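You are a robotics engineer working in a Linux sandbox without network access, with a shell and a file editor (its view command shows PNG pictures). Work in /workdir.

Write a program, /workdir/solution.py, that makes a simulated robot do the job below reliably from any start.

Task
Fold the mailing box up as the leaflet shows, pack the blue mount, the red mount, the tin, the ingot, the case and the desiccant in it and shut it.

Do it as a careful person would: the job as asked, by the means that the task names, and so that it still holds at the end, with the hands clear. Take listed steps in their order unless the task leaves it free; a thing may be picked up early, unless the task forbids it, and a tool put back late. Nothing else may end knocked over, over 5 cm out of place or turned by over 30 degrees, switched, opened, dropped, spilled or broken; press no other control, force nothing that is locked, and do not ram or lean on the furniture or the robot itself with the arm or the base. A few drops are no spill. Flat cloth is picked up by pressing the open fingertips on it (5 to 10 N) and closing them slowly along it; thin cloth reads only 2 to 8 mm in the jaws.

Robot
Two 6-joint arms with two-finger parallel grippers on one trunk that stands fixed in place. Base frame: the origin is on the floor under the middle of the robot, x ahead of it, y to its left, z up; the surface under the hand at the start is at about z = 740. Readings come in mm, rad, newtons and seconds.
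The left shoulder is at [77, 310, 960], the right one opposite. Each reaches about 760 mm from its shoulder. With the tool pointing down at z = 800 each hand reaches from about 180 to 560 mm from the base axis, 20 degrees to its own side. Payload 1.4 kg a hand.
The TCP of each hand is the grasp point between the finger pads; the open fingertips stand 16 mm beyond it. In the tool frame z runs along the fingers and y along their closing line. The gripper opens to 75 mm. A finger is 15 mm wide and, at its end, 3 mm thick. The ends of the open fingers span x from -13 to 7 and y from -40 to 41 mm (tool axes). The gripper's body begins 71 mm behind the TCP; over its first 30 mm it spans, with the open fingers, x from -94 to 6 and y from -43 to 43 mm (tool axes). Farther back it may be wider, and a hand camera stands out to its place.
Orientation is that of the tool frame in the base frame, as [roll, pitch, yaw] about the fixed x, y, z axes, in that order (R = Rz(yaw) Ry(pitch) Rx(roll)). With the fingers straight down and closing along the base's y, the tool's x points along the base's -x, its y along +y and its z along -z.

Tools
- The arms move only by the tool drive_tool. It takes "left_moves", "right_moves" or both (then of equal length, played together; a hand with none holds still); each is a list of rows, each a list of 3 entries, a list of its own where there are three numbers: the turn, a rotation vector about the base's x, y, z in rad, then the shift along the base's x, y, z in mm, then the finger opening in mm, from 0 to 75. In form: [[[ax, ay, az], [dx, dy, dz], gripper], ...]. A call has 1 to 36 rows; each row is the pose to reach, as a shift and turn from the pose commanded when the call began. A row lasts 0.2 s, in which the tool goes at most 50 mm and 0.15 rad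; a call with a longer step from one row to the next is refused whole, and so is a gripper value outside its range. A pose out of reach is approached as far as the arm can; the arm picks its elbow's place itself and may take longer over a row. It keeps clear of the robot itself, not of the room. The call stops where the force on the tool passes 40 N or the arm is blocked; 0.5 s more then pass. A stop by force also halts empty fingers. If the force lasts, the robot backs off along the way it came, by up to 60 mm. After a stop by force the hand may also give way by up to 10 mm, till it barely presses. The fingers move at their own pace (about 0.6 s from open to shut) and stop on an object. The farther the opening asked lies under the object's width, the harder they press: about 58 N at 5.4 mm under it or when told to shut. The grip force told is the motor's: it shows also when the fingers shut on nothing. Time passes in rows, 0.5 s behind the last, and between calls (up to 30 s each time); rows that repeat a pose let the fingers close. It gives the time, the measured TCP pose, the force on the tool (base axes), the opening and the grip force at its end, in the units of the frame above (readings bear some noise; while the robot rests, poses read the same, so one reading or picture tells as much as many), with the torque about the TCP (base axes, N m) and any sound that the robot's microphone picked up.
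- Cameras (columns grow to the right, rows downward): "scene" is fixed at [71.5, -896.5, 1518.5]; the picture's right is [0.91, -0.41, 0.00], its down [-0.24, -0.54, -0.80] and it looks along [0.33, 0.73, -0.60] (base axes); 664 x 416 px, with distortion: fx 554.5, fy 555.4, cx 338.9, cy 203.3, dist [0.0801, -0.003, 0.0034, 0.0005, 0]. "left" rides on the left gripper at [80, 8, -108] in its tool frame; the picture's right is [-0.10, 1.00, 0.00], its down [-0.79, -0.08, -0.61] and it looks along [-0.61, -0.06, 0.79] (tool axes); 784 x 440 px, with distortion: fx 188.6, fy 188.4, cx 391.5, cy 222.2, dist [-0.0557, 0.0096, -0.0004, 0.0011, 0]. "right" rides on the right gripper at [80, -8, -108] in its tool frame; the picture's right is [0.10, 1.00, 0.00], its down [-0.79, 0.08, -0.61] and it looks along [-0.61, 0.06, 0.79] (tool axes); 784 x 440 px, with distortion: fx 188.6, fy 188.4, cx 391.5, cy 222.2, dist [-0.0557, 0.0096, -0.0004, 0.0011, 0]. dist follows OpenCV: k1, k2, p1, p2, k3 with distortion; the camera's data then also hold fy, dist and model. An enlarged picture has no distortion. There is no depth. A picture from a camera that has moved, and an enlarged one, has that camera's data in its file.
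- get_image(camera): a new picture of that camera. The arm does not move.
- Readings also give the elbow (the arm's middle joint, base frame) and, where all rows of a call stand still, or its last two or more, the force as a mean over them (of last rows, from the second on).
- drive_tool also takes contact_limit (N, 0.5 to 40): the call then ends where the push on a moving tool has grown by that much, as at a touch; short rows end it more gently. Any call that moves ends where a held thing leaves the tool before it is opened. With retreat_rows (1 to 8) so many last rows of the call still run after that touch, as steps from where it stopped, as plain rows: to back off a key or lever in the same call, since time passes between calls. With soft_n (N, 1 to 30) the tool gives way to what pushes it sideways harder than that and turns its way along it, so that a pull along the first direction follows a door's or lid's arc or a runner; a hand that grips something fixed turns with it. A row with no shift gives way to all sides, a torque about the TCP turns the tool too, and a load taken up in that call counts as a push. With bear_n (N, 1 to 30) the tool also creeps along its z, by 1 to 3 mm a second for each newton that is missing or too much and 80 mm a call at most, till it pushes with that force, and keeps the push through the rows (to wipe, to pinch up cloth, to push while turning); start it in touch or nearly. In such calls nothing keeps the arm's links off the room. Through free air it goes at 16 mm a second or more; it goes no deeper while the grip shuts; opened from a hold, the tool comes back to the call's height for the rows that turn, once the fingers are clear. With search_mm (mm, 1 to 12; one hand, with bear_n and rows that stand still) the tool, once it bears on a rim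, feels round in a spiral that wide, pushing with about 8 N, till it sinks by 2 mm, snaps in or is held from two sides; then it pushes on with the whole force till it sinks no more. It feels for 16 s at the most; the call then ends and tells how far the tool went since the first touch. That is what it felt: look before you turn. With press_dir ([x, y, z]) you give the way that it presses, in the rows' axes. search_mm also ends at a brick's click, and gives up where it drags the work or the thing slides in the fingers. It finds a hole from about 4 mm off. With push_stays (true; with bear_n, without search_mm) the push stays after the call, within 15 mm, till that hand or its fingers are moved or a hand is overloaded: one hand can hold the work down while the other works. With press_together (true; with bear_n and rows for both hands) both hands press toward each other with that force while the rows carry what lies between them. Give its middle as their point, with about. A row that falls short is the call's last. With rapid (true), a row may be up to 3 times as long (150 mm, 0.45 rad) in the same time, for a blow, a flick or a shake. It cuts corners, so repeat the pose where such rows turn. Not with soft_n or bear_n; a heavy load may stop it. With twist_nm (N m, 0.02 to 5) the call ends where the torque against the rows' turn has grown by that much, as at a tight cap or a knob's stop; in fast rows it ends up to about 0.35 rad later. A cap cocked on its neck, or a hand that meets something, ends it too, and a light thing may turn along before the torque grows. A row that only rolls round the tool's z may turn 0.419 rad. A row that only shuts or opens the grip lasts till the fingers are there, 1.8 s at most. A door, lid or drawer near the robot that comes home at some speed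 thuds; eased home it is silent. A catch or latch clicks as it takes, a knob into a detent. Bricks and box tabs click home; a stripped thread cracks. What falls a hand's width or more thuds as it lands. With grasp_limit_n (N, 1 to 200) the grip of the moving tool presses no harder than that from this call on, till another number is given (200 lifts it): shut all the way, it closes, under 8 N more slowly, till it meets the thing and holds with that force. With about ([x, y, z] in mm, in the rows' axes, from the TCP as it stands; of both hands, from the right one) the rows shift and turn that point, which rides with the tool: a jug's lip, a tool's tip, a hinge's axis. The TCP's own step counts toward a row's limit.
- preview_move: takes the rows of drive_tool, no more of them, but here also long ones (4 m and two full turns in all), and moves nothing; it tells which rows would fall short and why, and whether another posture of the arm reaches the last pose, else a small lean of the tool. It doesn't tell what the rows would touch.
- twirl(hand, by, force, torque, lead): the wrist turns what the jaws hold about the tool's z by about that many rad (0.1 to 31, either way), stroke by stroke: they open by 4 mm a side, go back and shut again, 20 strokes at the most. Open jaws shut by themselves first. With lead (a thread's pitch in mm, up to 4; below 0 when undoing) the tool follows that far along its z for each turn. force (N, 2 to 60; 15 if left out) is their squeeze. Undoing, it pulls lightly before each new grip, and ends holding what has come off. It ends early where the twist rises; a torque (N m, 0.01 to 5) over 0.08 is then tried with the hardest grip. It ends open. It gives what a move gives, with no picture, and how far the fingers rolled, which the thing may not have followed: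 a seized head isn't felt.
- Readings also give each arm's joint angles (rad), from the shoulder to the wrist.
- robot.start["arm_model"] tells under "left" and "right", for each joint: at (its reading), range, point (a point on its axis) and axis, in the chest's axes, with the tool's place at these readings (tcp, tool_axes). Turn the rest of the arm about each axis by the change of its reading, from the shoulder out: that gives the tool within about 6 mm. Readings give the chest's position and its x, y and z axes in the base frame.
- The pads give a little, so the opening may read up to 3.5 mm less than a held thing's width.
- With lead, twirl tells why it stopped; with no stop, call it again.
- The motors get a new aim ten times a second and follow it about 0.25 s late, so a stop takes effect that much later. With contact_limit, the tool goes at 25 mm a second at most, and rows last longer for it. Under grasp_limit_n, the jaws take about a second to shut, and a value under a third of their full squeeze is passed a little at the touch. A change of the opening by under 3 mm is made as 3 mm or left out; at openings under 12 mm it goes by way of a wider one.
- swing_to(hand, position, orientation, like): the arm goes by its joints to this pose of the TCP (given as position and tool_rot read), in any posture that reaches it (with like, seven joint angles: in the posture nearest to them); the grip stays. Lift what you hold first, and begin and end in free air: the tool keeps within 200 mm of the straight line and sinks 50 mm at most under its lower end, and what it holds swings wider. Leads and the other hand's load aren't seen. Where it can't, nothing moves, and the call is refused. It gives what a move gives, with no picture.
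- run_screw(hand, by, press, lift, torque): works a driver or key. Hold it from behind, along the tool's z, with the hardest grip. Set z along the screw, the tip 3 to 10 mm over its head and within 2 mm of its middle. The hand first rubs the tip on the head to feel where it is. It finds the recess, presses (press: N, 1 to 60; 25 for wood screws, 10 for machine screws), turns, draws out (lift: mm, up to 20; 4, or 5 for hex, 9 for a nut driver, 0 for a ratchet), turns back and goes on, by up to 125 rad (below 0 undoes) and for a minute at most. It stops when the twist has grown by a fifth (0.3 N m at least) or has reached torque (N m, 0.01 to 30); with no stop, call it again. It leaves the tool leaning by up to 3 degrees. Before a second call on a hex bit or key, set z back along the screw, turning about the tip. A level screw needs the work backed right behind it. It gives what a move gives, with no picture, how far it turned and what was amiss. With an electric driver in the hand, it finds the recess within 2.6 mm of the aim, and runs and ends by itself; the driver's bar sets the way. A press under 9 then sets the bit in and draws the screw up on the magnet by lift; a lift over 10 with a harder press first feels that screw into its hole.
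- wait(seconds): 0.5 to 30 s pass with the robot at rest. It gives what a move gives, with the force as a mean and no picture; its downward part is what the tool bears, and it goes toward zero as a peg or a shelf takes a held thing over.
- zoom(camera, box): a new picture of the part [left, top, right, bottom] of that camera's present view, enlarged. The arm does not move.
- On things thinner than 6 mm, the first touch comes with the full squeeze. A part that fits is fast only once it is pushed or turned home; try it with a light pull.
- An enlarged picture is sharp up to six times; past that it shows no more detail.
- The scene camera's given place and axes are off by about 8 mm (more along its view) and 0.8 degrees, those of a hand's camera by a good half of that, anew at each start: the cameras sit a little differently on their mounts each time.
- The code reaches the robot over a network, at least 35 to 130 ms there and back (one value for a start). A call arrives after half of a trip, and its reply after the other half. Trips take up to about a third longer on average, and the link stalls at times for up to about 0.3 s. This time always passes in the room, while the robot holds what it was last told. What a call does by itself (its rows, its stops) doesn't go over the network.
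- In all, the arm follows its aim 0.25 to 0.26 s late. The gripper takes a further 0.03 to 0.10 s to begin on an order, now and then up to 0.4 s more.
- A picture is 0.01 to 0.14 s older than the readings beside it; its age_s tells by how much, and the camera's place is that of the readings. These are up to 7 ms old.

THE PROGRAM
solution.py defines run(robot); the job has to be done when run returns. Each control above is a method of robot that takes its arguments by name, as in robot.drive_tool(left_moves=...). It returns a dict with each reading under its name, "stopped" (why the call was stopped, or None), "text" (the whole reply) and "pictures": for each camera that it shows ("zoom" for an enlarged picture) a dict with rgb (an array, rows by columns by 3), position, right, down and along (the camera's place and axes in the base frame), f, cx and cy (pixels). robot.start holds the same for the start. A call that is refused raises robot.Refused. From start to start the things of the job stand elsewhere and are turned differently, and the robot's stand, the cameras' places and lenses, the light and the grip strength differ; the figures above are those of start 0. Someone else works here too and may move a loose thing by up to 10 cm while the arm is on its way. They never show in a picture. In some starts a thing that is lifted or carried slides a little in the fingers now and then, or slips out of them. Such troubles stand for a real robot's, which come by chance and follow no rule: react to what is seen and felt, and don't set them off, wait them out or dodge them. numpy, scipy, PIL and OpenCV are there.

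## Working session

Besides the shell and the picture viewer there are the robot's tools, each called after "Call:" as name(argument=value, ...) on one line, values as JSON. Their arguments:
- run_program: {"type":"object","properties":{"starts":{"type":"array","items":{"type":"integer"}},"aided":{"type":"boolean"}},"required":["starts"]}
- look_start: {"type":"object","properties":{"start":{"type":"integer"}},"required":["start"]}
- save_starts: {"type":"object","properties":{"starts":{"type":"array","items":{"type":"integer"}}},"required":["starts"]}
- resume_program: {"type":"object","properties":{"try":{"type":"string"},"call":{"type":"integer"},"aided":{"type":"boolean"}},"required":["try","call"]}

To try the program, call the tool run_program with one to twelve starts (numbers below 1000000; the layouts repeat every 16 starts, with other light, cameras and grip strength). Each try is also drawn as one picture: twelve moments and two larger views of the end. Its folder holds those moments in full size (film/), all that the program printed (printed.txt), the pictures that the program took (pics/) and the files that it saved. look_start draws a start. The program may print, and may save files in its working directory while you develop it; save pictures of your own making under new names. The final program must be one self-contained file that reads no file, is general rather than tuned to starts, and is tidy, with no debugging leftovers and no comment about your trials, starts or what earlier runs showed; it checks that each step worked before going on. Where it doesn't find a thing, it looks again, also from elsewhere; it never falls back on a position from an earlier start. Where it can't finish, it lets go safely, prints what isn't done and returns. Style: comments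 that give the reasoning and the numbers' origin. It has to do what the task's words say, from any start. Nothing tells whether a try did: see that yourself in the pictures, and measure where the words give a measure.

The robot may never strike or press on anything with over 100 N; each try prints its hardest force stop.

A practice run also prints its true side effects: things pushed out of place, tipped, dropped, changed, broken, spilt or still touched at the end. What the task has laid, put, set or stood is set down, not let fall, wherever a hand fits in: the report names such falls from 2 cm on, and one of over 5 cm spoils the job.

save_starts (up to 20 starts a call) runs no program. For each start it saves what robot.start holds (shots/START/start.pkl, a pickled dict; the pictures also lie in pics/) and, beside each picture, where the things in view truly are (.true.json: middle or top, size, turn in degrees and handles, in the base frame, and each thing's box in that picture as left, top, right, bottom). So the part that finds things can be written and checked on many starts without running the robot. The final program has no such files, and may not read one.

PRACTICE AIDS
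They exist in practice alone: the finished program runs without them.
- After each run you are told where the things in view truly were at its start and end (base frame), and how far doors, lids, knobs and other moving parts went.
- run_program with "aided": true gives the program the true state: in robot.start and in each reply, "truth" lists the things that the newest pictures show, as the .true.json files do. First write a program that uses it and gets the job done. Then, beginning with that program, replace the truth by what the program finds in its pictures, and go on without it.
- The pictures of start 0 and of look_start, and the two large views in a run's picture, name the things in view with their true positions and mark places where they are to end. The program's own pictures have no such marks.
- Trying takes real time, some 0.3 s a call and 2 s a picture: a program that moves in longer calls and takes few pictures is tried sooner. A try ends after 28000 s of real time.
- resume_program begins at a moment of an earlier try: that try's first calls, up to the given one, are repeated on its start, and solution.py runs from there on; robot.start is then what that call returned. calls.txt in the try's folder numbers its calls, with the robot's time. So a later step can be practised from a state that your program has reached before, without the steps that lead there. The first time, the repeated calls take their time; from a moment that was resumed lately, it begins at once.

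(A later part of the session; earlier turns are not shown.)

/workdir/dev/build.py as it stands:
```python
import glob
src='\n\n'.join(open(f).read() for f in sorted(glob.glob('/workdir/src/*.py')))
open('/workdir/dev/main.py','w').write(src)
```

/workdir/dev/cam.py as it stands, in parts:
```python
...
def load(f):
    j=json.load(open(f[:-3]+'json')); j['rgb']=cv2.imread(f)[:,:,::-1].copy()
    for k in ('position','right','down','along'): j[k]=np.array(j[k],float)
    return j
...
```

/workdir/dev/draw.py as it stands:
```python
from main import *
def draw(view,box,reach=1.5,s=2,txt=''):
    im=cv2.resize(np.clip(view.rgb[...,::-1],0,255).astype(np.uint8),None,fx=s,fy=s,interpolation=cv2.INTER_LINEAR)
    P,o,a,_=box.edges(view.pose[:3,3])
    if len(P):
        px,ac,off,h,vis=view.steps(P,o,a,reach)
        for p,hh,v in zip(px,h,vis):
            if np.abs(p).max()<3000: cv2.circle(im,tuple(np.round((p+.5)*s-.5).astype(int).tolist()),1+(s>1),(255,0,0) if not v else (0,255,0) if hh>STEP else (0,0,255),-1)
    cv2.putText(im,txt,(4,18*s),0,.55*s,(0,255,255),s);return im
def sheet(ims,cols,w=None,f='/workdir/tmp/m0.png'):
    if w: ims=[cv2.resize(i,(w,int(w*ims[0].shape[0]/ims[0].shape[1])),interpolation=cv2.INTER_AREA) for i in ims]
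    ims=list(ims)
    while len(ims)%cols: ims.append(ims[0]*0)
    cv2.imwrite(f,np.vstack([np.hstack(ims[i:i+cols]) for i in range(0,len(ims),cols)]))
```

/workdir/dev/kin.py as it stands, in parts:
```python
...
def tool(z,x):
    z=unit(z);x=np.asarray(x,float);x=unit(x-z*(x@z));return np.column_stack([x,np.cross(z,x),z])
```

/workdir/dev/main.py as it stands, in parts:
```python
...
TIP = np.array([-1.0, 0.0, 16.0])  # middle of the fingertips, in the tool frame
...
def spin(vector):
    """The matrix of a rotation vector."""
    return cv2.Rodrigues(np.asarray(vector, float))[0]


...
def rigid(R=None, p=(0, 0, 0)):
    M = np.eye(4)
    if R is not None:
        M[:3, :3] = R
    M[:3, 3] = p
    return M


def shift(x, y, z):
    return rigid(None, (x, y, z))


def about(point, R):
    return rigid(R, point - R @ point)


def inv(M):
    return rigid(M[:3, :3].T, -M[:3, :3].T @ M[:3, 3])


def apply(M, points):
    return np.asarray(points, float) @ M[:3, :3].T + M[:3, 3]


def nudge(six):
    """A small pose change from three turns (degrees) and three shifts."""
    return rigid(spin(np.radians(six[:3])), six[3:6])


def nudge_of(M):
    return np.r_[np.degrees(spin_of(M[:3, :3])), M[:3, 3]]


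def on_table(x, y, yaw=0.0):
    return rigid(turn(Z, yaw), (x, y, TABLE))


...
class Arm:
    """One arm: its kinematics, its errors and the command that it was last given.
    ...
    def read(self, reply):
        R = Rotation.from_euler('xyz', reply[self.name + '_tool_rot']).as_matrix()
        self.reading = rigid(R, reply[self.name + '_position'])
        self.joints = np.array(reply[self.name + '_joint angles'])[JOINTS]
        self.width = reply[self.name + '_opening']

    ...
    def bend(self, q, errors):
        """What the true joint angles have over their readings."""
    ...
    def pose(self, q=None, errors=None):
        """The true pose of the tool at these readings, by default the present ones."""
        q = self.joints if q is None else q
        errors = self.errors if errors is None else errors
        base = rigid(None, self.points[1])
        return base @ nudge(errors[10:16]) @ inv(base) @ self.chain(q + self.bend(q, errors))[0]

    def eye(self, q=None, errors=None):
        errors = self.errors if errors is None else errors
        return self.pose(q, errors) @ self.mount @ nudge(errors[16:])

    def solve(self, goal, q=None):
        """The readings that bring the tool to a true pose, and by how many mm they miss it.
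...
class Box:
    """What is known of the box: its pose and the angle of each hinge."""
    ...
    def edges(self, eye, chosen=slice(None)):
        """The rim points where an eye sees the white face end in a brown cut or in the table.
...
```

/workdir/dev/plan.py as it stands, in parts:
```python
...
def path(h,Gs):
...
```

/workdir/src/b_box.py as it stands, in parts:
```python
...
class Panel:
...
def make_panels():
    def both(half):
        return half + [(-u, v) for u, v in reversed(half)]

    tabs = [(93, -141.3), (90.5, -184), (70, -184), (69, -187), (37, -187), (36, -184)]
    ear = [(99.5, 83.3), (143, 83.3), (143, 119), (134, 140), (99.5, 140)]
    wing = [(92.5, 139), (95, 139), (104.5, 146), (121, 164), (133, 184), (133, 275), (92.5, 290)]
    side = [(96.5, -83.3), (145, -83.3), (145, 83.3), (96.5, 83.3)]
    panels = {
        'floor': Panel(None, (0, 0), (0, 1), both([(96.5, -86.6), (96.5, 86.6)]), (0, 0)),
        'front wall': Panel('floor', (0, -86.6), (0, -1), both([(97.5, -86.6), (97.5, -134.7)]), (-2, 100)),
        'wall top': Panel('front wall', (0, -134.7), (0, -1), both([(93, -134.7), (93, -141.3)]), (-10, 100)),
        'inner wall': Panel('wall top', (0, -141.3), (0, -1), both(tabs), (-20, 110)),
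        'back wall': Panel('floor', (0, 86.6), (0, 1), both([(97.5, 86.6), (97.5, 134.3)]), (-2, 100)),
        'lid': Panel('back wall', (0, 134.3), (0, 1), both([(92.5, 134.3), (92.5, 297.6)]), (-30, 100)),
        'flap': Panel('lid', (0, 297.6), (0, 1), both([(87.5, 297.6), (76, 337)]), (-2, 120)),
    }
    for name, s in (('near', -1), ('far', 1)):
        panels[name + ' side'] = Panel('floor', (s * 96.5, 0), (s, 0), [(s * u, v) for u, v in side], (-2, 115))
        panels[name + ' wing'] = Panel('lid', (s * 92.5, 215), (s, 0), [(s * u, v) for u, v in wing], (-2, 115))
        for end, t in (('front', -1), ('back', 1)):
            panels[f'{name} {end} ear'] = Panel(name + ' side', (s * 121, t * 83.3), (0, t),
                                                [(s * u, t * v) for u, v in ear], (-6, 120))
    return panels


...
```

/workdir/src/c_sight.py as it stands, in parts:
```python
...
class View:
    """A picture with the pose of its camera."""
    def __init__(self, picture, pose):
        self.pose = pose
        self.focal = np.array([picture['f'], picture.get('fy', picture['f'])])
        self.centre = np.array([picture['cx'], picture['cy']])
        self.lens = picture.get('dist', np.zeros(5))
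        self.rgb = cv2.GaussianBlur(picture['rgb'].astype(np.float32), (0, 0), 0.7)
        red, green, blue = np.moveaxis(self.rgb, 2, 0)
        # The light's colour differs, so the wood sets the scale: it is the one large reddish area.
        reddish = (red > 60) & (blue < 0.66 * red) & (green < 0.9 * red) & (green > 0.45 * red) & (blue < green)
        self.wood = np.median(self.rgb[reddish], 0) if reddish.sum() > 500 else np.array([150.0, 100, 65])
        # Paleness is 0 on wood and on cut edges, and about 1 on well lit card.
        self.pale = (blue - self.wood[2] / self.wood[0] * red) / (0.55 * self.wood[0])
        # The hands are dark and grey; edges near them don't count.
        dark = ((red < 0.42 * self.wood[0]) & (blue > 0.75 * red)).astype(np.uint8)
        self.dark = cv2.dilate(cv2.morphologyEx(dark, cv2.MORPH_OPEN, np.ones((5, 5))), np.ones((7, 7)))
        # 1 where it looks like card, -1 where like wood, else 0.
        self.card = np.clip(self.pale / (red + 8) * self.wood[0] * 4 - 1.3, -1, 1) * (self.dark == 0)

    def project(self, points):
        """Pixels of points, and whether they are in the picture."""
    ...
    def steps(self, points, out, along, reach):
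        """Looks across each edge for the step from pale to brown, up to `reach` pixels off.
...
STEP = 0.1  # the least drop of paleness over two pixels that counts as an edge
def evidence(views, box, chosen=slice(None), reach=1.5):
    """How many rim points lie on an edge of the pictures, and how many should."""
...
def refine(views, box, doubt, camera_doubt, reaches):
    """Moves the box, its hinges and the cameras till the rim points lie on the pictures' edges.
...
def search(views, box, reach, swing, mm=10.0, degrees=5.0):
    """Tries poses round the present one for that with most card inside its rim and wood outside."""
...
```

View /workdir/tmp/m0.png

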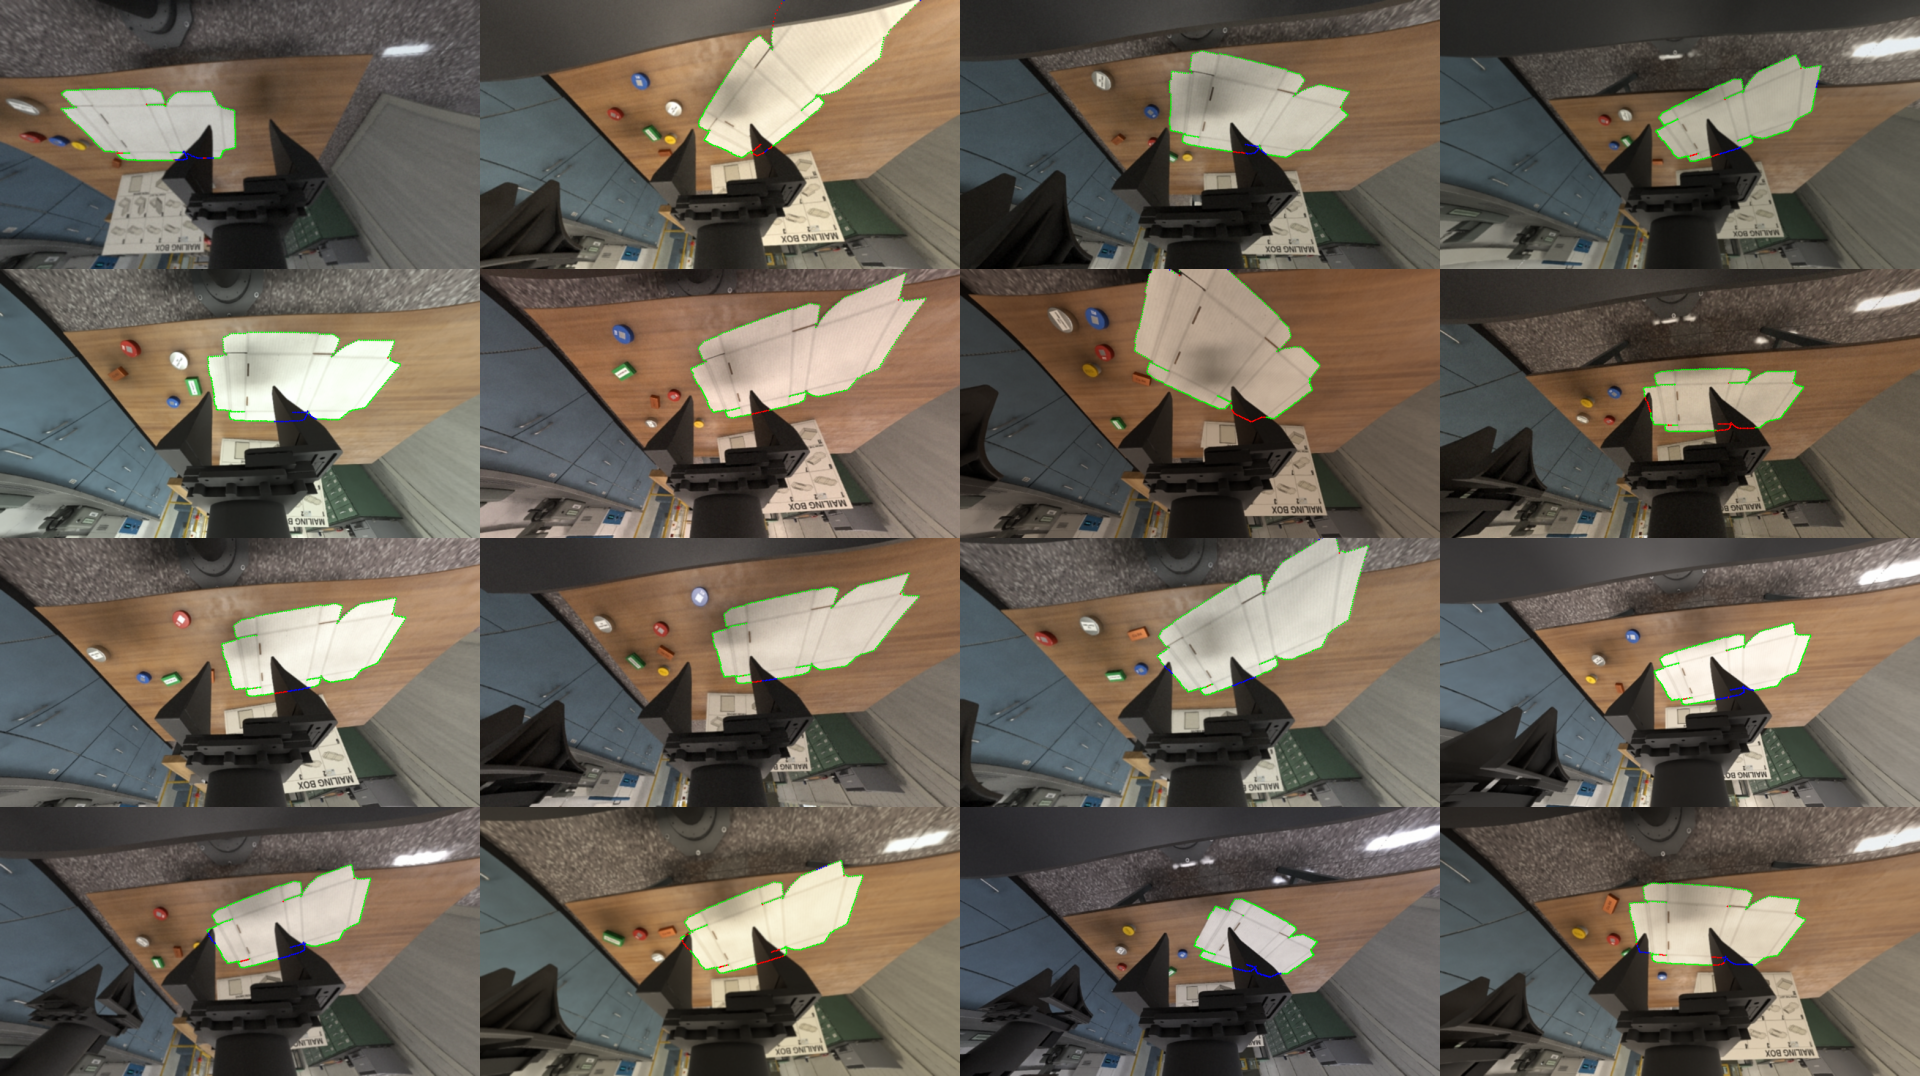

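```bash
cd /workdir && python3 - <<'E'
s=open('src/c_sight.py').read()
s=s.replace("dark = ((red < 0.42 * self.wood[0]) & (blue > 0.75 * red)).astype(np.uint8)","dark = ((red < 0.48 * self.wood[0]) & (self.pale > 0.25 * red / self.wood[0])).astype(np.uint8)")
open('src/c_sight.py','w').write(s)
E
python3 dev/build.py; cat > tmp/t2.py <<'E'
import sys;sys.path.insert(0,'/workdir/dev')
from draw import *
import pickle,json,time
np.set_printoptions(precision=2,suppress=True,linewidth=200)
out={};E={}
for k,B in ((7,(468,92,-3)),(14,(496,235,-31)),(1,(362,145,48))):
    S,D=pickle.load(open(f'/workdir/runs/060_start{k}/views.pkl','rb'));L=[];A={h:Arm(h,S) for h in ('left','right')}
    for h,q,rd,was,aim,p in D:
        v=View(p,A[h].eye(q));b=Box(on_table(*B));search([v],b,48,10,8,2.5)
        C=refine([v],b,np.full(17,.01),(5,30),(24,18,12,8,5,3,2,2))
        f,e=evidence([v],b);rel=inv(b.pose)@v.pose
        P,o,a,pan=b.edges(v.pose[:3,3]);px,ac,off,hh,vis=v.steps(P,o,a,2);g=vis&(hh>STEP)
        mmpp=1/((v.project(P+o)[0]-px)*ac).sum(1);L0=apply(inv(b.pose),P)
        if f>.75*e and f>100:
            for l,oo,m,of in zip(L0[g],o[g]@b.pose[:3,:3],mmpp[g],off[g]): E.setdefault((tuple(np.round(l[:2],1)),tuple(np.round(oo[:2],2))),[]).append((m,of,k))
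        L.append((h,q,was,aim,rel,C[17:,17:],f,e,np.median(np.abs(off[g])) if g.any() else 9))
    print(k,' '.join(f'{int(l[6])}/{l[7]}' for l in L));print(np.median([l[8] for l in L]),np.median([np.sqrt(np.diag(l[5])) for l in L],0))
    out[k]=(S,B,L)
pickle.dump(out,open('/workdir/tmp/views_fit.pkl','wb'))
G={}
for (p,o),l in E.items():
    l=np.array(l);l=l[l[:,0]<2.5]
    G.setdefault((o[0]*np.sign(p[0] or 1),o[1],round(float(np.dot(p,o)))),[]).extend(l)
for key,l in sorted(G.items()):
    l=np.array(l)
    if len(l)>20: print(np.array(key),len(l),'mm %.2f px %.2f'%(np.median(l[:,0]*l[:,1]),np.median(l[:,1])),np.array([np.median(l[l[:,2]==k,1]) for k in (7,14,1)]))
E
python3 tmp/t2.py
```

```text
7 323/333 275/277 281/283 293/295 271/295 243/281 205/210 231/234 239/241 296/300 287/291 250/251 212/215 270/276 241/254 268/271 251/253 244/248 284/295 224/225 259/262 263/266 286/293 308/314 208/213 271/290 291/327 297/300 279/283 263/269 298/301 285/286 240/250 194/195 271/278 274/279 326/337 330/338 325/333 281/287 245/277 298/303 284/288 307/337 307/318 283/298 251/259 224/230 293/329 263/275 288/289 223/223 270/286 290/308 244/248 268/270 239/240 261/293 306/312 313/329 328/345 309/328 315/323 325/338 327/337 228/229 263/269 272/286
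0.18293945491313934 [0.11 0.09 0.07 0.68 0.77 0.43]
14 321/330 286/290 260/269 272/279 249/252 201/211 212/221 228/230 236/240 272/276 256/263 198/201 266/268 292/295 294/297 249/252 258/260 239/242 252/257 268/271 237/237 250/250 306/316 276/281 267/272 320/323 305/321 239/241 205/211 230/233 299/302 201/213 276/315 245/252 304/315 180/197 227/241 318/331 268/271 267/272 186/188 251/253 272/274 239/240 215/215 205/225 226/234 298/300 321/322 321/322 289/302 286/287 253/264 266/281 250/251 207/207 279/282 242/264 319/320 243/277 262/286 322/324 311/312 179/180 169/180 259/280 219/222 213/215
0.15328027680516243 [0.12 0.1  0.09 0.78 0.87 0.56]
1 240/249 220/223 235/252 224/237 221/230 162/164 133/133 145/146 156/156 189/189 205/214 241/244 134/134 167/169 179/179 191/191 161/161 222/225 197/201 139/139 211/213 186/188 149/153 225/226 107/107 173/175 186/197 254/275 240/306 208/220 181/181 229/244 172/176 114/124 273/309 247/302 257/301 263/297 195/208 148/191 246/298 268/295 243/251 197/241 198/216 227/257 208/236 164/166 258/301 192/198 201/212 193/195 155/163 167/184 126/226 232/240 237/252 225/236 149/157 185/205 213/233 125/206 245/253 178/201 259/313 244/265 145/154 226/248
0.20254900306463242 [0.16 0.18 0.11 1.04 1.13 0.92]
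[  -1.   -0. -100.] 1467 mm -0.81 px -0.47 [-0.5  -0.67 -0.34]
[-0. -1. 83.] 124 mm -1.86 px -1.25 [-1.21 -1.25 -1.25]
[  0.  -1. 135.] 177 mm -2.23 px -1.25 [-1.25 -1.25 -1.03]
[  0.  -1. 140.] 1254 mm 0.01 px 0.01 [-0.01 -0.04  0.12]
[ -0.  -1. 184.] 2267 mm 0.12 px 0.08 [0.1  0.07 0.07]
[ -0.  -1. 187.] 1321 mm 0.12 px 0.08 [0.1  0.1  0.05]
[ 0.  1. 83.] 97 mm 1.59 px 0.93 [0.91 0.86 1.1 ]
[  0.   1. 134.] 65 mm 1.94 px 1.25 [1.13 0.75 1.75]
[ -0.   1. 140.] 884 mm -0.15 px -0.11 [-0.25 -0.14 -0.  ]
[  0.   1. 298.] 76 mm 0.24 px 0.20 [ 0.24 -0.17  0.38]
[  0.   1. 337.] 883 mm 0.02 px 0.02 [ 0.02 -0.04 -0.01]
[  0.35   0.94 305.  ] 608 mm 0.46 px 0.31 [0.25 0.16 0.75]
[  0.59  -0.81 -57.  ] 217 mm -1.44 px -0.93 [-0.96 -0.91 -0.97]
[  0.74  -0.68 -22.  ] 739 mm 0.51 px 0.33 [0.4  0.24 0.33]
[ 0.86 -0.51 20.  ] 539 mm -0.36 px -0.23 [-0.12 -0.22 -0.4 ]
[ 0.86 -0.51 21.  ] 166 mm -0.96 px -0.64 [-0.58 -0.54 -0.86]
[  0.92  -0.39 178.  ] 800 mm -0.32 px -0.22 [-0.21 -0.24 -0.19]
[  0.92   0.39 178.  ] 665 mm -0.23 px -0.16 [-0.23 -0.1  -0.16]
[  0.96   0.28 167.  ] 761 mm 0.57 px 0.38 [0.38 0.34 0.72]
[  1.    -0.06 101.  ] 703 mm 0.87 px 0.59 [0.75 0.56 0.34]
[  1.    -0.06 102.  ] 1148 mm 0.74 px 0.53 [0.66 0.51 0.32]
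[ 1. -0. 92.] 283 mm 1.11 px 0.75 [0.75 0.47 0.75]
[ 1. -0. 96.] 73 mm 0.79 px 0.54 [0.83 0.44 0.46]
[ 1.  0. 98.] 993 mm -0.13 px -0.09 [-0.02 -0.1  -0.17]
[  1.   0. 133.] 2465 mm -0.30 px -0.23 [-0.25 -0.2  -0.15]
[  1.   0. 143.] 2687 mm 0.04 px 0.03 [ 0.05  0.04 -0.01]
[  1.   0. 145.] 6490 mm -0.09 px -0.07 [-0.06 -0.06 -0.1 ]
```

```bash
cd /workdir && python3 - <<'E'
s=open('src/b_box.py').read()
s=s.replace("tabs = [(93, -141.3), (90.5, -184),","tabs = [(93.8, -141.3), (91.3, -184),").replace("ear = [(99.5, 83.3), (143, 83.3), (143, 119), (134, 140), (99.5, 140)]","ear = [(100.3, 83.3), (143, 83.3), (143, 119), (133.7, 140), (100.3, 140)]")
s=s.replace("wing = [(92.5, 139), (95, 139), (104.5, 146), (121, 164), (133, 184), (133, 275), (92.5, 290)]","wing = [(92.5, 139.5), (104.5, 146.5), (121, 163.5), (132.7, 184.5), (132.7, 275.5), (92.5, 290.5)]")
s=s.replace("both([(93, -134.7), (93, -141.3)])","both([(93.8, -134.7), (93.8, -141.3)])").replace("both([(87.5, 297.6), (76, 337)])","both([(88, 297.6), (76.6, 337)])")
open('src/b_box.py','w').write(s)
E
python3 dev/build.py; python3 tmp/t2.py >/dev/null; cat > tmp/t3.py <<'E'
import sys;sys.path.insert(0,'/workdir/dev')
from draw import *
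import pickle,json,time
np.set_printoptions(precision=2,suppress=True,linewidth=220)
out=pickle.load(open('/workdir/tmp/views_fit.pkl','rb'))
def torque(a,q):
    e=np.zeros(22);e[6:10]=1;return np.degrees(a.bend(q,e))
def eye(a,l,x):
    q=l[1]+np.radians(x[22:28])*np.sign(l[1]-l[2])+np.radians(x[28:34])*(l[1]-a.zero*0-[0,1,1.3,0,1.57,0])+x[34:40]*(l[3]-l[1])+np.radians(x[40:46])*np.sign(torque(a,l[1]))
    return a.eye(q,x[:22])
base=np.r_[[3]*6,.3,.3,1,1,[.5]*3,[4]*3,[.4]*3,[3]*3]
var={'base':np.r_[base,[1e-4]*24],'nobase':np.r_[base[:10],[1e-4]*6,base[16:],[1e-4]*24],'+back':np.r_[base,[.5]*6,[1e-4]*18],'+gain':np.r_[base,[1e-4]*6,[1]*6,[1e-4]*12],'+lag':np.r_[base,[1e-4]*12,[1]*6,[1e-4]*6],'+play':np.r_[base,[1e-4]*18,[1]*6],'all':np.r_[base,[.5]*6,[1]*18]}
for k,(S,B,L) in out.items():
  for h in ('left','right'):
    a=Arm(h,S);D=[l for l in L if l[0]==h and l[6]>.75*l[7]]
    W=[np.linalg.inv(np.linalg.cholesky(l[5]*.3+np.diag([.05]*3+[.3]*3)**2)) for l in D]
    def res(x):
        Bm=on_table(*(B+x[46:]));return np.array([nudge_of(inv(Bm@l[4])@eye(a,l,x)) for l in D])
    def tipres(x):
        Bm=on_table(*(B+x[46:]));c=inv(a.mount@nudge(x[16:22]));return np.array([apply(Bm@l[4]@c,TIP)-apply(eye(a,l,x)@c,TIP) for l in D])
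    for n,sg in var.items():
        if n not in sys.argv[1:]: continue
        sg=np.r_[sg,.3,.3,.3];fr=sg>1e-3
        def full(y): x=np.zeros(49);x[fr]=y;return x
        o=least_squares(lambda y:np.r_[np.concatenate([w@r for w,r in zip(W,res(full(y)))]),y/sg[fr]],np.zeros(fr.sum()),method='lm',max_nfev=250);x=full(o.x)
        print(k,h,n,round(o.cost),'rms',np.sqrt((res(x)**2).mean(0)),'tip',np.sqrt((tipres(x)**2).mean(0)),x[22:46][fr[22:46]])
        if n in('base','all'): print('     ',x[:6],x[6:10],x[10:16],x[16:22],x[46:])
E
time python3 tmp/t3.py base nobase +back +gain +lag +play
```

```text
7 left base 497 rms [0.16 0.18 0.15 1.16 1.09 0.68] tip [0.68 1.24 0.67] []
      [ 0.09 -0.1   0.87 -2.6  -0.48  0.44] [0.06 0.05 0.54 1.05] [ 0.13 -1.88  0.02 -8.41  1.91 -4.45] [-0.51  0.33  0.25 -0.04  1.94 -1.48] [ 0.05 -0.01 -0.09]
7 left nobase 1620 rms [0.27 0.38 0.29 1.88 1.54 1.17] tip [1.17 1.39 1.22] []
7 left +back 312 rms [0.15 0.15 0.12 1.04 1.   0.52] tip [0.62 0.87 0.64] [-0.13 -0.    0.   -0.05 -0.08 -0.06]
7 left +gain 416 rms [0.15 0.15 0.14 0.9  0.93 0.61] tip [0.5  1.08 0.71] [-0.15 -0.06 -0.66 -0.57  0.3  -0.13]
7 left +lag 404 rms [0.17 0.16 0.12 1.12 1.02 0.59] tip [0.65 1.11 0.6 ] [-0.49 -0.14 -0.11 -0.11 -0.2  -0.18]
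7 left +play 487 rms [0.16 0.17 0.14 1.16 1.1  0.69] tip [0.7  1.24 0.65] [ 0.   -0.07  0.03  0.06  0.02  0.  ]
7 right base 402 rms [0.13 0.13 0.14 0.74 0.83 0.69] tip [0.63 1.09 0.58] []
      [-0.66  0.34 -0.29  0.64 -2.24  2.8 ] [0.04 0.09 0.34 0.6 ] [-0.34 -1.12 -0.02  1.26 -0.29 -1.96] [ 0.1  -0.24 -0.3   3.51 -2.09  5.27] [-0.01  0.   -0.05]
7 right nobase 1037 rms [0.21 0.24 0.21 1.26 1.31 1.01] tip [0.88 1.33 1.42] []
7 right +back 203 rms [0.11 0.1  0.09 0.56 0.67 0.62] tip [0.46 0.77 0.54] [-0.13 -0.02  0.02 -0.04 -0.03 -0.06]
7 right +gain 360 rms [0.13 0.13 0.14 0.66 0.82 0.65] tip [0.58 1.04 0.54] [-0.2  -0.01 -0.33  0.18  0.15 -0.06]
7 right +lag 303 rms [0.12 0.12 0.12 0.7  0.65 0.64] tip [0.55 0.89 0.57] [-0.64 -0.02 -0.02 -0.04 -0.07 -0.21]
7 right +play 398 rms [0.13 0.13 0.14 0.74 0.83 0.69] tip [0.62 1.08 0.58] [ 0.    0.06 -0.01  0.04  0.04  0.  ]
14 left base 358 rms [0.16 0.16 0.13 0.83 1.05 0.77] tip [0.59 0.89 0.88] []
      [ 0.46  0.07  0.57 -0.44  0.89 -0.98] [0.04 0.06 0.49 0.82] [-0.38 -1.39 -0.04  2.51  3.38 -3.74] [-0.42  0.27  0.05  3.7  -0.08  3.31] [-0.01 -0.02  0.17]
14 left nobase 954 rms [0.24 0.3  0.22 1.15 1.34 1.06] tip [0.71 1.16 1.38] []
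14 left +back 248 rms [0.15 0.13 0.12 0.75 1.02 0.68] tip [0.55 0.64 0.87] [-0.1  -0.01 -0.01 -0.05 -0.07 -0.01]
14 left +gain 308 rms [0.15 0.15 0.13 0.71 0.89 0.64] tip [0.41 0.85 0.73] [-0.    0.08 -0.67 -0.25 -0.41  0.01]
14 left +lag 309 rms [0.15 0.14 0.13 0.81 1.03 0.74] tip [0.58 0.78 0.9 ] [-0.31 -0.04 -0.11 -0.13 -0.17  0.01]
14 left +play 349 rms [0.15 0.15 0.13 0.83 1.06 0.73] tip [0.63 0.88 0.85] [0.   0.14 0.24 0.06 0.01 0.  ]
14 right base 317 rms [0.13 0.14 0.14 0.87 0.83 0.83] tip [0.73 1.02 0.67] []
      [ 0.3   0.8  -0.93 -1.69  0.68 -2.21] [0.02 0.19 0.29 0.59] [-0.24 -0.81 -0.03 -4.19  5.66  2.17] [ 0.18 -0.19 -0.09 -2.06 -1.15 -0.27] [ 0.02 -0.03  0.46]
14 right nobase 620 rms [0.18 0.22 0.19 0.86 1.04 1.02] tip [0.93 1.17 0.9 ] []
14 right +back 148 rms [0.11 0.1  0.09 0.75 0.78 0.72] tip [0.68 0.7  0.63] [-0.13 -0.04  0.03 -0.03 -0.04 -0.03]
14 right +gain 272 rms [0.12 0.13 0.13 0.76 0.84 0.82] tip [0.65 1.03 0.66] [-0.19 -0.12  0.34  0.72  0.22  0.09]
14 right +lag 284 rms [0.11 0.14 0.13 0.83 0.84 0.83] tip [0.68 1.01 0.68] [-0.32 -0.1   0.04  0.07 -0.12 -0.13]
14 right +play 311 rms [0.12 0.14 0.14 0.85 0.81 0.82] tip [0.7  1.02 0.65] [ 0.    0.11 -0.05  0.05  0.04  0.  ]
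1 left base 814 rms [0.34 0.36 0.23 2.07 2.24 1.64] tip [1.27 1.53 1.67] []
      [ 0.26  1.17  0.46 -1.88 -1.16 -2.37] [ 0.   -0.04  0.61  0.78] [ 0.07 -1.18  0.   -5.15  2.68  1.98] [  0.06   0.28   0.39  -2.9   -3.62 -10.64] [ 0.03 -0.02  0.  ]
1 left nobase 1090 rms [0.41 0.43 0.26 2.4  2.66 1.6 ] tip [1.46 1.43 1.85] []
1 left +back 683 rms [0.33 0.33 0.23 2.06 2.25 1.57] tip [1.25 1.48 1.66] [-0.12 -0.03 -0.01 -0.05 -0.07 -0.06]
1 left +gain 809 rms [0.34 0.36 0.23 2.07 2.24 1.64] tip [1.27 1.53 1.65] [-0.07  0.07 -0.16 -0.1  -0.08 -0.02]
1 left +lag 785 rms [0.34 0.35 0.23 2.04 2.23 1.65] tip [1.26 1.52 1.67] [ 0.06 -0.05 -0.03 -0.14 -0.07 -0.25]
1 left +play 768 rms [0.34 0.35 0.22 2.1  2.23 1.62] tip [1.24 1.56 1.65] [0.   0.06 0.   0.14 0.01 0.  ]
1 right base 556 rms [0.21 0.28 0.17 1.84 1.69 1.86] tip [1.21 1.68 1.88] []
      [-0.99 -0.49  0.26  3.89 -0.85  0.24] [0.05 0.02 0.45 0.65] [ 0.02 -1.02 -0.05  6.8   4.37 -8.32] [ 0.08 -0.02  0.   -0.64  3.83  9.6 ] [-0.04 -0.02 -0.16]
1 right nobase 1105 rms [0.28 0.32 0.23 2.39 1.93 2.3 ] tip [1.52 2.44 2.18] []
1 right +back 461 rms [0.2  0.28 0.15 1.77 1.59 1.85] tip [1.09 1.53 1.89] [-0.1   0.    0.02 -0.04 -0.03 -0.06]
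1 right +gain 414 rms [0.2  0.21 0.16 1.31 1.33 1.41] tip [0.87 1.15 1.55] [-0.13 -0.25 -1.4  -0.89 -0.7  -0.13]
1 right +lag 530 rms [0.21 0.27 0.16 1.8  1.63 1.82] tip [1.12 1.66 1.85] [-0.21 -0.1  -0.11 -0.01 -0.16 -0.13]
1 right +play 541 rms [0.21 0.28 0.17 1.83 1.68 1.83] tip [1.19 1.66 1.86] [ 0.   -0.07 -0.    0.08  0.08  0.  ]
real	2m12.343s
user	2m11.832s
sys	0m0.040s
```

```bash
cd /workdir && cat > tmp/t3.py <<'E'
import sys;sys.path.insert(0,'/workdir/dev')
from draw import *
import pickle,json,time
np.set_printoptions(precision=2,suppress=True,linewidth=220)
out=pickle.load(open('/workdir/tmp/views_fit.pkl','rb'))
def eye(a,l,x):
    q=l[1]+np.radians(x[22:28])*np.sign(l[1]-l[2])+np.radians(x[28:34])*(l[1]-[0,1,1.3,0,1.57,0])
    q=q+a.bend(q,x[:22]);M=np.eye(4)
    for i,(p,ax,an) in enumerate(zip(a.points,a.axes,q-a.zero)):
        M=M@about(p,spin(ax*an))
        if i<5: M=M@about(p,spin(np.radians(x[49+3*i:52+3*i])))@shift(*x[34+3*i:37+3*i])
    base=rigid(None,a.points[1])
    return base@nudge(x[10:16])@inv(base)@M@a.tool@a.mount@nudge(x[16:22])
base=np.r_[[3]*6,.3,.3,1,1,[1]*3,[4]*3,[.4]*3,[4]*3,[.2]*6]
z=lambda n:[1e-4]*n
var={'base':np.r_[base,z(36)],'gain':np.r_[base,[1]*6,z(30)],'len':np.r_[base,z(6),[2]*15,z(15)],'twist':np.r_[base,z(21),[.5]*15],'all':np.r_[base,[1]*6,[2]*15,[.5]*15]}
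R={}
for k,(S,B,L) in out.items():
  for h in ('left','right'):
    a=Arm(h,S);D=[l for l in L if l[0]==h and l[6]>.75*l[7]]
    W=np.array([np.linalg.inv(np.linalg.cholesky(l[5]*.3+np.diag([.05]*3+[.3]*3)**2)) for l in D])
    def res(x):
        Bm=on_table(*(B+x[64:]));return np.array([nudge_of(inv(Bm@l[4])@eye(a,l,x)) for l in D])
    x=np.zeros(67)
    def jac(x,idx): r=res(x);return r,np.stack([(res(x+1e-2*np.eye(67)[i])-r)*100 if i in idx else r*0 for i in range(67)],-1)
    def sol(x,r,J,sg):
        A=np.einsum('nij,njk->nik',W,J).reshape(-1,67);b=np.einsum('nij,nj->ni',W,r).ravel();d=-np.linalg.solve(A.T@A+np.diag(sg**-2),A.T@b+x/sg**2);return d,((b+A@d)**2).sum()/2
    r,J=jac(x,range(28));x+=sol(x,r,J,np.r_[var['base'],.3,.3,.3])[0];r,J=jac(x,range(67))
    for n,sg in var.items():
        d,c=sol(x,r,J,np.r_[sg,.3,.3,.3]);y=x+d;rr=r+J@d
        print(k,h,n,round(c),'rms',np.sqrt((rr**2).mean(0)),'cam',y[16:22],'base',y[10:13],y[28:64][sg[28:]>1e-3] if n in('gain','len') else '')
        R[k,h,n]=y
        if n=='base' and k==1: print(np.abs(rr[:,3:]).max(1))
pickle.dump(R,open('/workdir/tmp/R.pkl','wb'))
E
time python3 tmp/t3.py; python3 - <<'E'
import pickle,numpy as np,cv2
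ims=[]
for k in (7,14,1):
    S,D=pickle.load(open(f'/workdir/runs/060_start{k}/views.pkl','rb'))
    for h in ('left','right'):
        m=np.percentile([d[5]['rgb'][170:290,280:530] for d in D if d[0]==h],75,axis=0).astype(np.uint8)
        ims.append(cv2.resize(m[...,::-1],None,fx=3,fy=3,interpolation=cv2.INTER_CUBIC))
cv2.imwrite('/workdir/tmp/m0.png',np.vstack([np.hstack(ims[i:i+2]) for i in (0,2,4)]))
E
```

```text
7 left base 299 rms [0.15 0.15 0.12 1.04 1.   0.52] cam [-0.49  0.34  0.26 -0.06  2.04 -1.21] base [ 0.11 -1.86  0.12] 
7 left gain 245 rms [0.14 0.12 0.12 0.81 0.86 0.48] cam [-0.49  0.32  0.24 -0.18  2.5  -1.84] base [ 0.1  -1.81  0.11] [-0.09  0.16 -0.65 -0.58  0.14 -0.09]
7 left len 210 rms [0.13 0.12 0.12 0.65 0.73 0.49] cam [-0.48  0.35  0.27 -0.24  2.55 -1.9 ] base [ 0.1  -1.74  0.09] [-1.16  1.39 -0.89 -0.44  0.66 -2.55 -1.62  1.85 -0.04 -0.14  0.35  0.94 -0.17  0.32  0.77]
7 left twist 256 rms [0.14 0.14 0.12 0.9  0.88 0.52] cam [-0.48  0.34  0.26  0.01  2.21 -1.56] base [ 0.15 -1.77  0.13] 
7 left all 190 rms [0.13 0.11 0.1  0.63 0.69 0.51] cam [-0.48  0.34  0.27 -0.21  2.41 -1.88] base [ 0.18 -1.67  0.08] 
7 right base 196 rms [0.11 0.1  0.09 0.56 0.67 0.62] cam [ 0.12 -0.29 -0.26  3.54 -2.35  5.25] base [-0.32 -1.16 -0.05] 
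7 right gain 182 rms [0.11 0.09 0.09 0.5  0.67 0.55] cam [ 0.11 -0.28 -0.25  3.49 -2.07  4.78] base [-0.36 -1.14 -0.06] [-0.03 -0.02 -0.29  0.08  0.2  -0.05]
7 right len 176 rms [0.11 0.1  0.09 0.5  0.69 0.54] cam [ 0.11 -0.27 -0.24  3.21 -1.43  3.96] base [-0.32 -1.13 -0.07] [-0.87 -0.34 -0.46 -0.01 -0.29 -1.08 -0.63 -0.32  0.2   0.43 -0.27 -0.13  0.37  1.16 -0.99]
7 right twist 169 rms [0.1  0.09 0.08 0.54 0.66 0.59] cam [ 0.08 -0.25 -0.25  3.31 -2.5   5.26] base [-0.32 -1.09 -0.07] 
7 right all 155 rms [0.1  0.08 0.08 0.49 0.65 0.53] cam [ 0.08 -0.24 -0.22  3.11 -1.61  4.01] base [-0.4  -1.08 -0.09] 
14 left base 240 rms [0.15 0.13 0.12 0.75 1.02 0.68] cam [-0.4   0.24  0.1   3.83  0.09  3.48] base [-0.39 -1.38 -0.11] 
14 left gain 198 rms [0.15 0.12 0.11 0.62 0.87 0.58] cam [-0.41  0.22  0.09  3.63  0.41  2.94] base [-0.42 -1.37 -0.13] [ 0.03  0.29 -0.62 -0.24 -0.49  0.03]
14 left len 198 rms [0.14 0.12 0.11 0.64 0.85 0.58] cam [-0.42  0.22  0.1   3.6   0.75  2.38] base [-0.38 -1.35 -0.13] [-0.2  -0.03 -0.72 -0.46  0.2  -1.82 -1.16  0.85 -0.17  0.22 -0.42 -0.82  0.72  0.13 -0.36]
14 left twist 214 rms [0.15 0.12 0.11 0.74 1.02 0.64] cam [-0.39  0.25  0.1   3.7   0.14  3.39] base [-0.41 -1.36 -0.14] 
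14 left all 178 rms [0.15 0.11 0.11 0.6  0.84 0.57] cam [-0.4   0.24  0.11  3.57  0.71  2.4 ] base [-0.38 -1.31 -0.17] 
14 right base 142 rms [0.11 0.1  0.09 0.75 0.78 0.72] cam [ 0.19 -0.17 -0.11 -2.36 -1.46 -0.46] base [-0.24 -0.83 -0.08] 
14 right gain 117 rms [0.11 0.08 0.09 0.6  0.76 0.74] cam [ 0.2  -0.18 -0.12 -2.31 -1.88 -0.06] base [-0.22 -0.86 -0.06] [-0.04 -0.09  0.46  0.6   0.26  0.09]
14 right len 126 rms [0.11 0.09 0.09 0.59 0.78 0.76] cam [ 0.2  -0.16 -0.11 -2.29 -1.93 -0.02] base [-0.21 -0.88 -0.07] [-0.74 -0.15  0.27  0.46  0.02  1.28  1.58  0.17 -0.19  0.11 -0.03  0.    0.09  0.14 -0.29]
14 right twist 126 rms [0.11 0.1  0.08 0.7  0.79 0.73] cam [ 0.17 -0.16 -0.11 -2.34 -1.8  -0.28] base [-0.26 -0.79 -0.06] 
14 right all 104 rms [0.11 0.08 0.09 0.6  0.8  0.7 ] cam [ 0.18 -0.16 -0.11 -2.38 -2.05  0.04] base [-0.24 -0.82 -0.04] 
1 left base 670 rms [0.33 0.33 0.23 2.06 2.25 1.57] cam [  0.08   0.32   0.37  -3.05  -3.55 -10.43] base [ 0.06 -1.15  0.01] 
[0.43 0.63 1.12 0.57 1.23 1.15 0.67 5.46 4.42 0.99 2.99 2.02 3.15 4.99 3.28 1.65 3.4  1.87 3.01 2.84 7.51 4.88 2.3  1.8  2.03 1.57 1.07 1.51 0.99 1.12 2.36 3.54 3.13 4.16]
1 left gain 667 rms [0.33 0.33 0.23 2.06 2.26 1.56] cam [  0.07   0.32   0.38  -3.07  -3.48 -10.54] base [ 0.06 -1.13  0.01] [-0.02  0.21 -0.08 -0.   -0.26  0.02]
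1 left len 612 rms [0.32 0.33 0.23 2.06 2.12 1.4 ] cam [ 0.09  0.32  0.39 -3.35 -4.49 -9.13] base [ 0.  -1.2  0. ] [-0.47 -0.37 -0.78 -0.2  -0.64  0.49 -2.17  1.35  0.02 -0.15 -0.69  3.04  0.77  0.21  1.12]
1 left twist 604 rms [0.31 0.33 0.24 2.02 2.2  1.45] cam [  0.07   0.29   0.36  -3.27  -3.54 -10.32] base [-0.17 -1.15  0.02] 
1 left all 559 rms [0.31 0.32 0.24 2.04 2.07 1.38] cam [ 0.07  0.3   0.37 -3.32 -4.72 -8.88] base [-0.17 -1.19  0.02] 
1 right base 447 rms [0.2  0.28 0.15 1.77 1.59 1.84] cam [ 0.1  -0.03 -0.   -0.76  3.52  9.71] base [ 0.01 -1.08 -0.16] 
[1.57 0.89 1.71 1.45 2.34 1.33 0.7  1.4  0.99 4.08 1.37 1.51 2.65 1.77 1.97 6.4  2.62 1.39 3.41 1.9  2.48 2.21 3.78 2.04 4.98 0.25 2.38 1.56 2.06 1.89 2.55]
1 right gain 323 rms [0.19 0.21 0.14 1.28 1.25 1.42] cam [ 0.1   0.01  0.03 -1.05  5.14  8.19] base [-0.07 -1.09 -0.2 ] [-0.02 -0.21 -1.42 -0.95 -0.44 -0.11]
1 right len 289 rms [0.18 0.21 0.15 1.22 1.17 1.44] cam [ 0.11  0.03  0.06 -1.52  5.98  7.18] base [-0.02 -0.96 -0.21] [-0.54 -0.17 -1.61 -0.08 -0.11 -3.95 -4.04 -0.65  0.18  0.   -0.1  -0.16 -0.19  1.3  -0.49]
1 right twist 364 rms [0.2  0.26 0.15 1.62 1.46 1.66] cam [ 0.11  0.02  0.   -1.13  3.72  9.43] base [ 0.14 -0.99 -0.19] 
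1 right all 263 rms [0.17 0.2  0.14 1.2  1.03 1.39] cam [ 0.13  0.03  0.06 -1.33  5.85  7.33] base [ 0.03 -0.91 -0.23] 
real	0m9.477s
user	0m10.153s
sys	0m0.123s
```

View /workdir/tmp/m0.png

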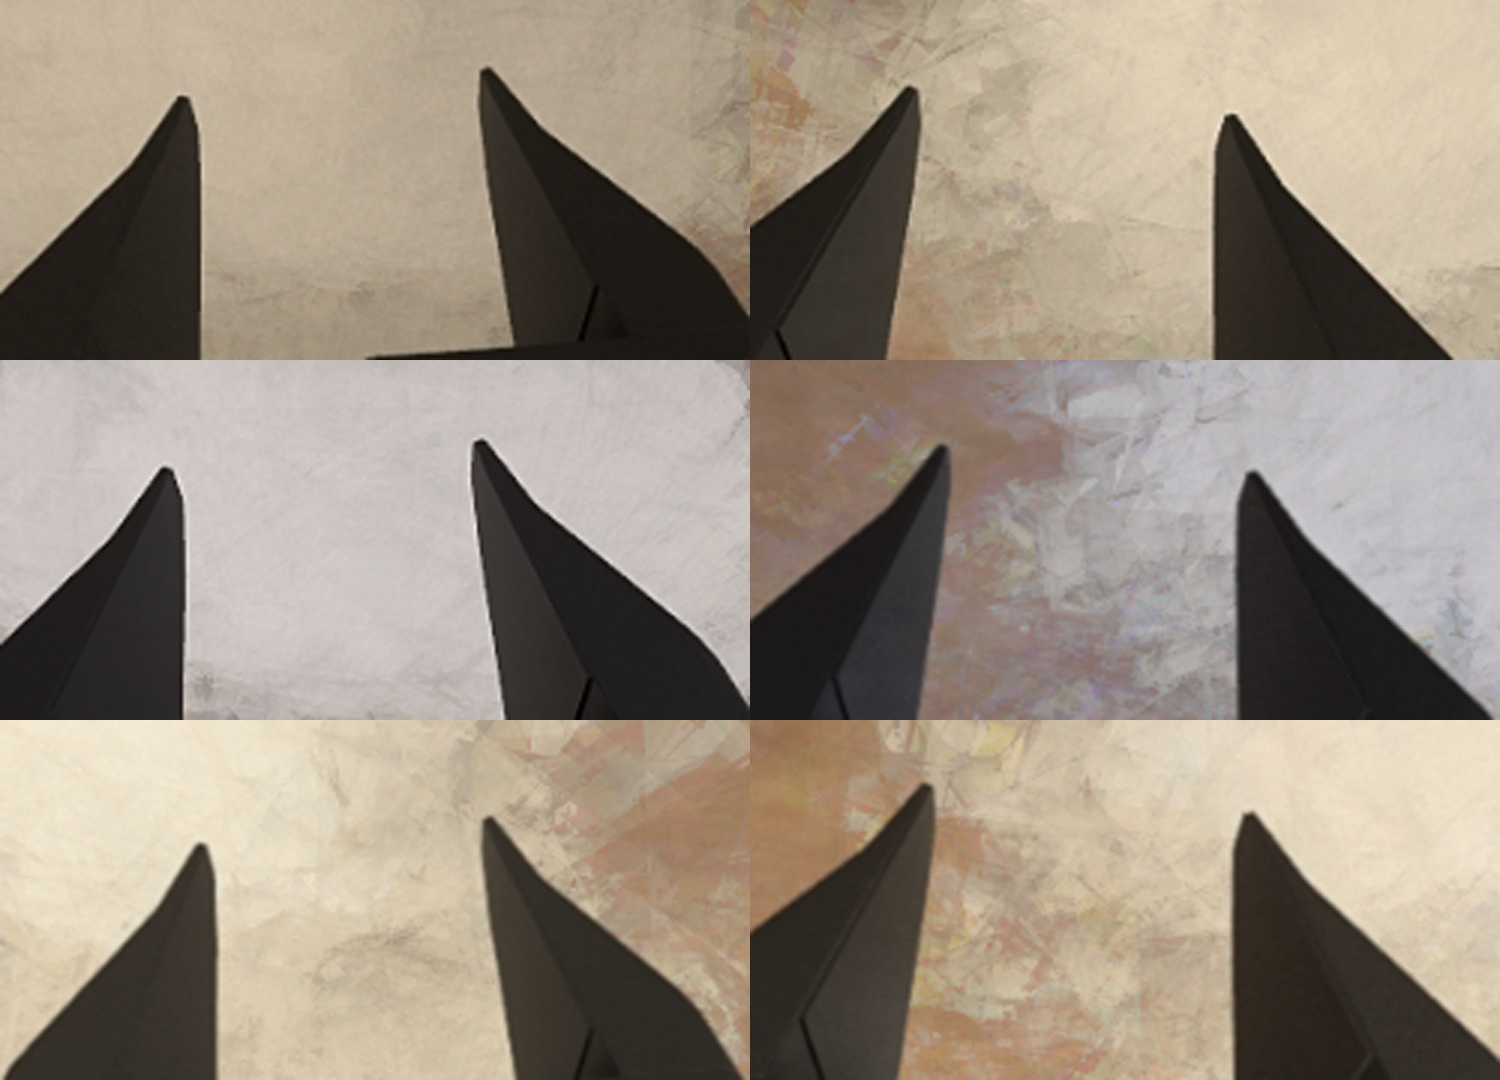

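```bash
cd /workdir && cat > tmp/t4.py <<'E'
import sys;sys.path.insert(0,'/workdir/dev')
from draw import *
import pickle
np.set_printoptions(precision=2,suppress=True,linewidth=220)
R=pickle.load(open('/workdir/tmp/R.pkl','rb'))
def tips(views,mount):
    grey=np.percentile([v.rgb[...,0] for v in views],75,axis=0).astype(np.float32)
    v=views[0];v.pose=mount;out=[]
    for s in (-1,1):
        c=v.project(np.array([[6,s*39,16.]]))[0][0].astype(int)
        win=cv2.resize(grey[c[1]-22:c[1]+22,c[0]-22:c[0]+22],None,fx=4,fy=4,interpolation=cv2.INTER_LINEAR)
        lo=np.percentile(win,3);r,cc=np.nonzero(win<(lo+np.median(win[:30]))/2)
        top=r<r.min()+8;out.append(c-22+(np.array([cc[top].mean(),r.min()])+.5)/4-.5)
    return np.array(out)
for k in (7,14,1):
    S,D=pickle.load(open(f'/workdir/runs/060_start{k}/views.pkl','rb'))
    for h in ('left','right'):
        a=Arm(h,S);V=[View(d[5],None) for d in D if d[0]==h][:12];t=tips(V,a.mount);v=V[0]
        for n in ('base','all'):
            v.pose=a.mount@nudge(R[k,h,n][16:22])
            o=least_squares(lambda x:(v.project(np.array([[x[0],x[1]-39,x[2]],[x[0],x[1]+39,x[2]]]))[0]-t).ravel(),[6,0,16.]);
            o2=least_squares(lambda x:(v.project(np.array([[x[0],x[1]-x[2],16],[x[0],x[1]+x[2],16]]))[0]-t).ravel(),[6,0,39.]);
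            print(k,h,n,o.x,o.fun,o2.x,S[h+'_opening'])
E
python3 tmp/t4.py
```

```text
7 left base [ 5.09  0.32 14.7 ] [-0.01 -0.07  0.01  0.07] [ 4.32  0.24 39.41] 75.0
7 left all [ 5.23  0.19 13.95] [-0.01 -0.07  0.01  0.06] [ 4.02  0.07 39.64] 75.0
7 right base [ 6.59  0.1  13.86] [ 0.01 -0.09 -0.01  0.09] [ 5.26  0.16 39.72] 75.0
7 right all [ 6.65 -0.22 12.37] [ 0.   -0.05 -0.    0.06] [ 4.39 -0.11 40.22] 75.0
14 left base [ 5.06  0.62 13.92] [-0.   -0.01  0.    0.01] [ 3.79  0.44 39.68] 74.9
14 left all [ 5.25  0.36 12.68] [-0. -0.  0.  0.] [ 3.21  0.08 40.1 ] 74.9
14 right base [ 6.34 -0.47 13.23] [ 0.04 -0.42 -0.04  0.43] [ 4.65 -0.23 39.9 ] 74.9
14 right all [ 6.46 -0.49 13.97] [ 0.03 -0.41 -0.04  0.43] [ 5.22 -0.31 39.66] 74.9
1 left base [ 6.08  0.7  14.02] [-0.02 -0.24  0.02  0.23] [ 4.8   0.62 39.61] 74.9
1 left all [ 6.06  0.39 15.95] [-0.02 -0.24  0.02  0.24] [ 6.02  0.38 39.02] 74.9
1 right base [ 4.88  0.61 15.56] [-0.01  0.16  0.02 -0.17] [ 4.63  0.64 39.15] 74.9
1 right all [ 4.51  0.23 12.28] [-0.02  0.21  0.02 -0.22] [ 2.4   0.48 40.24] 74.9
```

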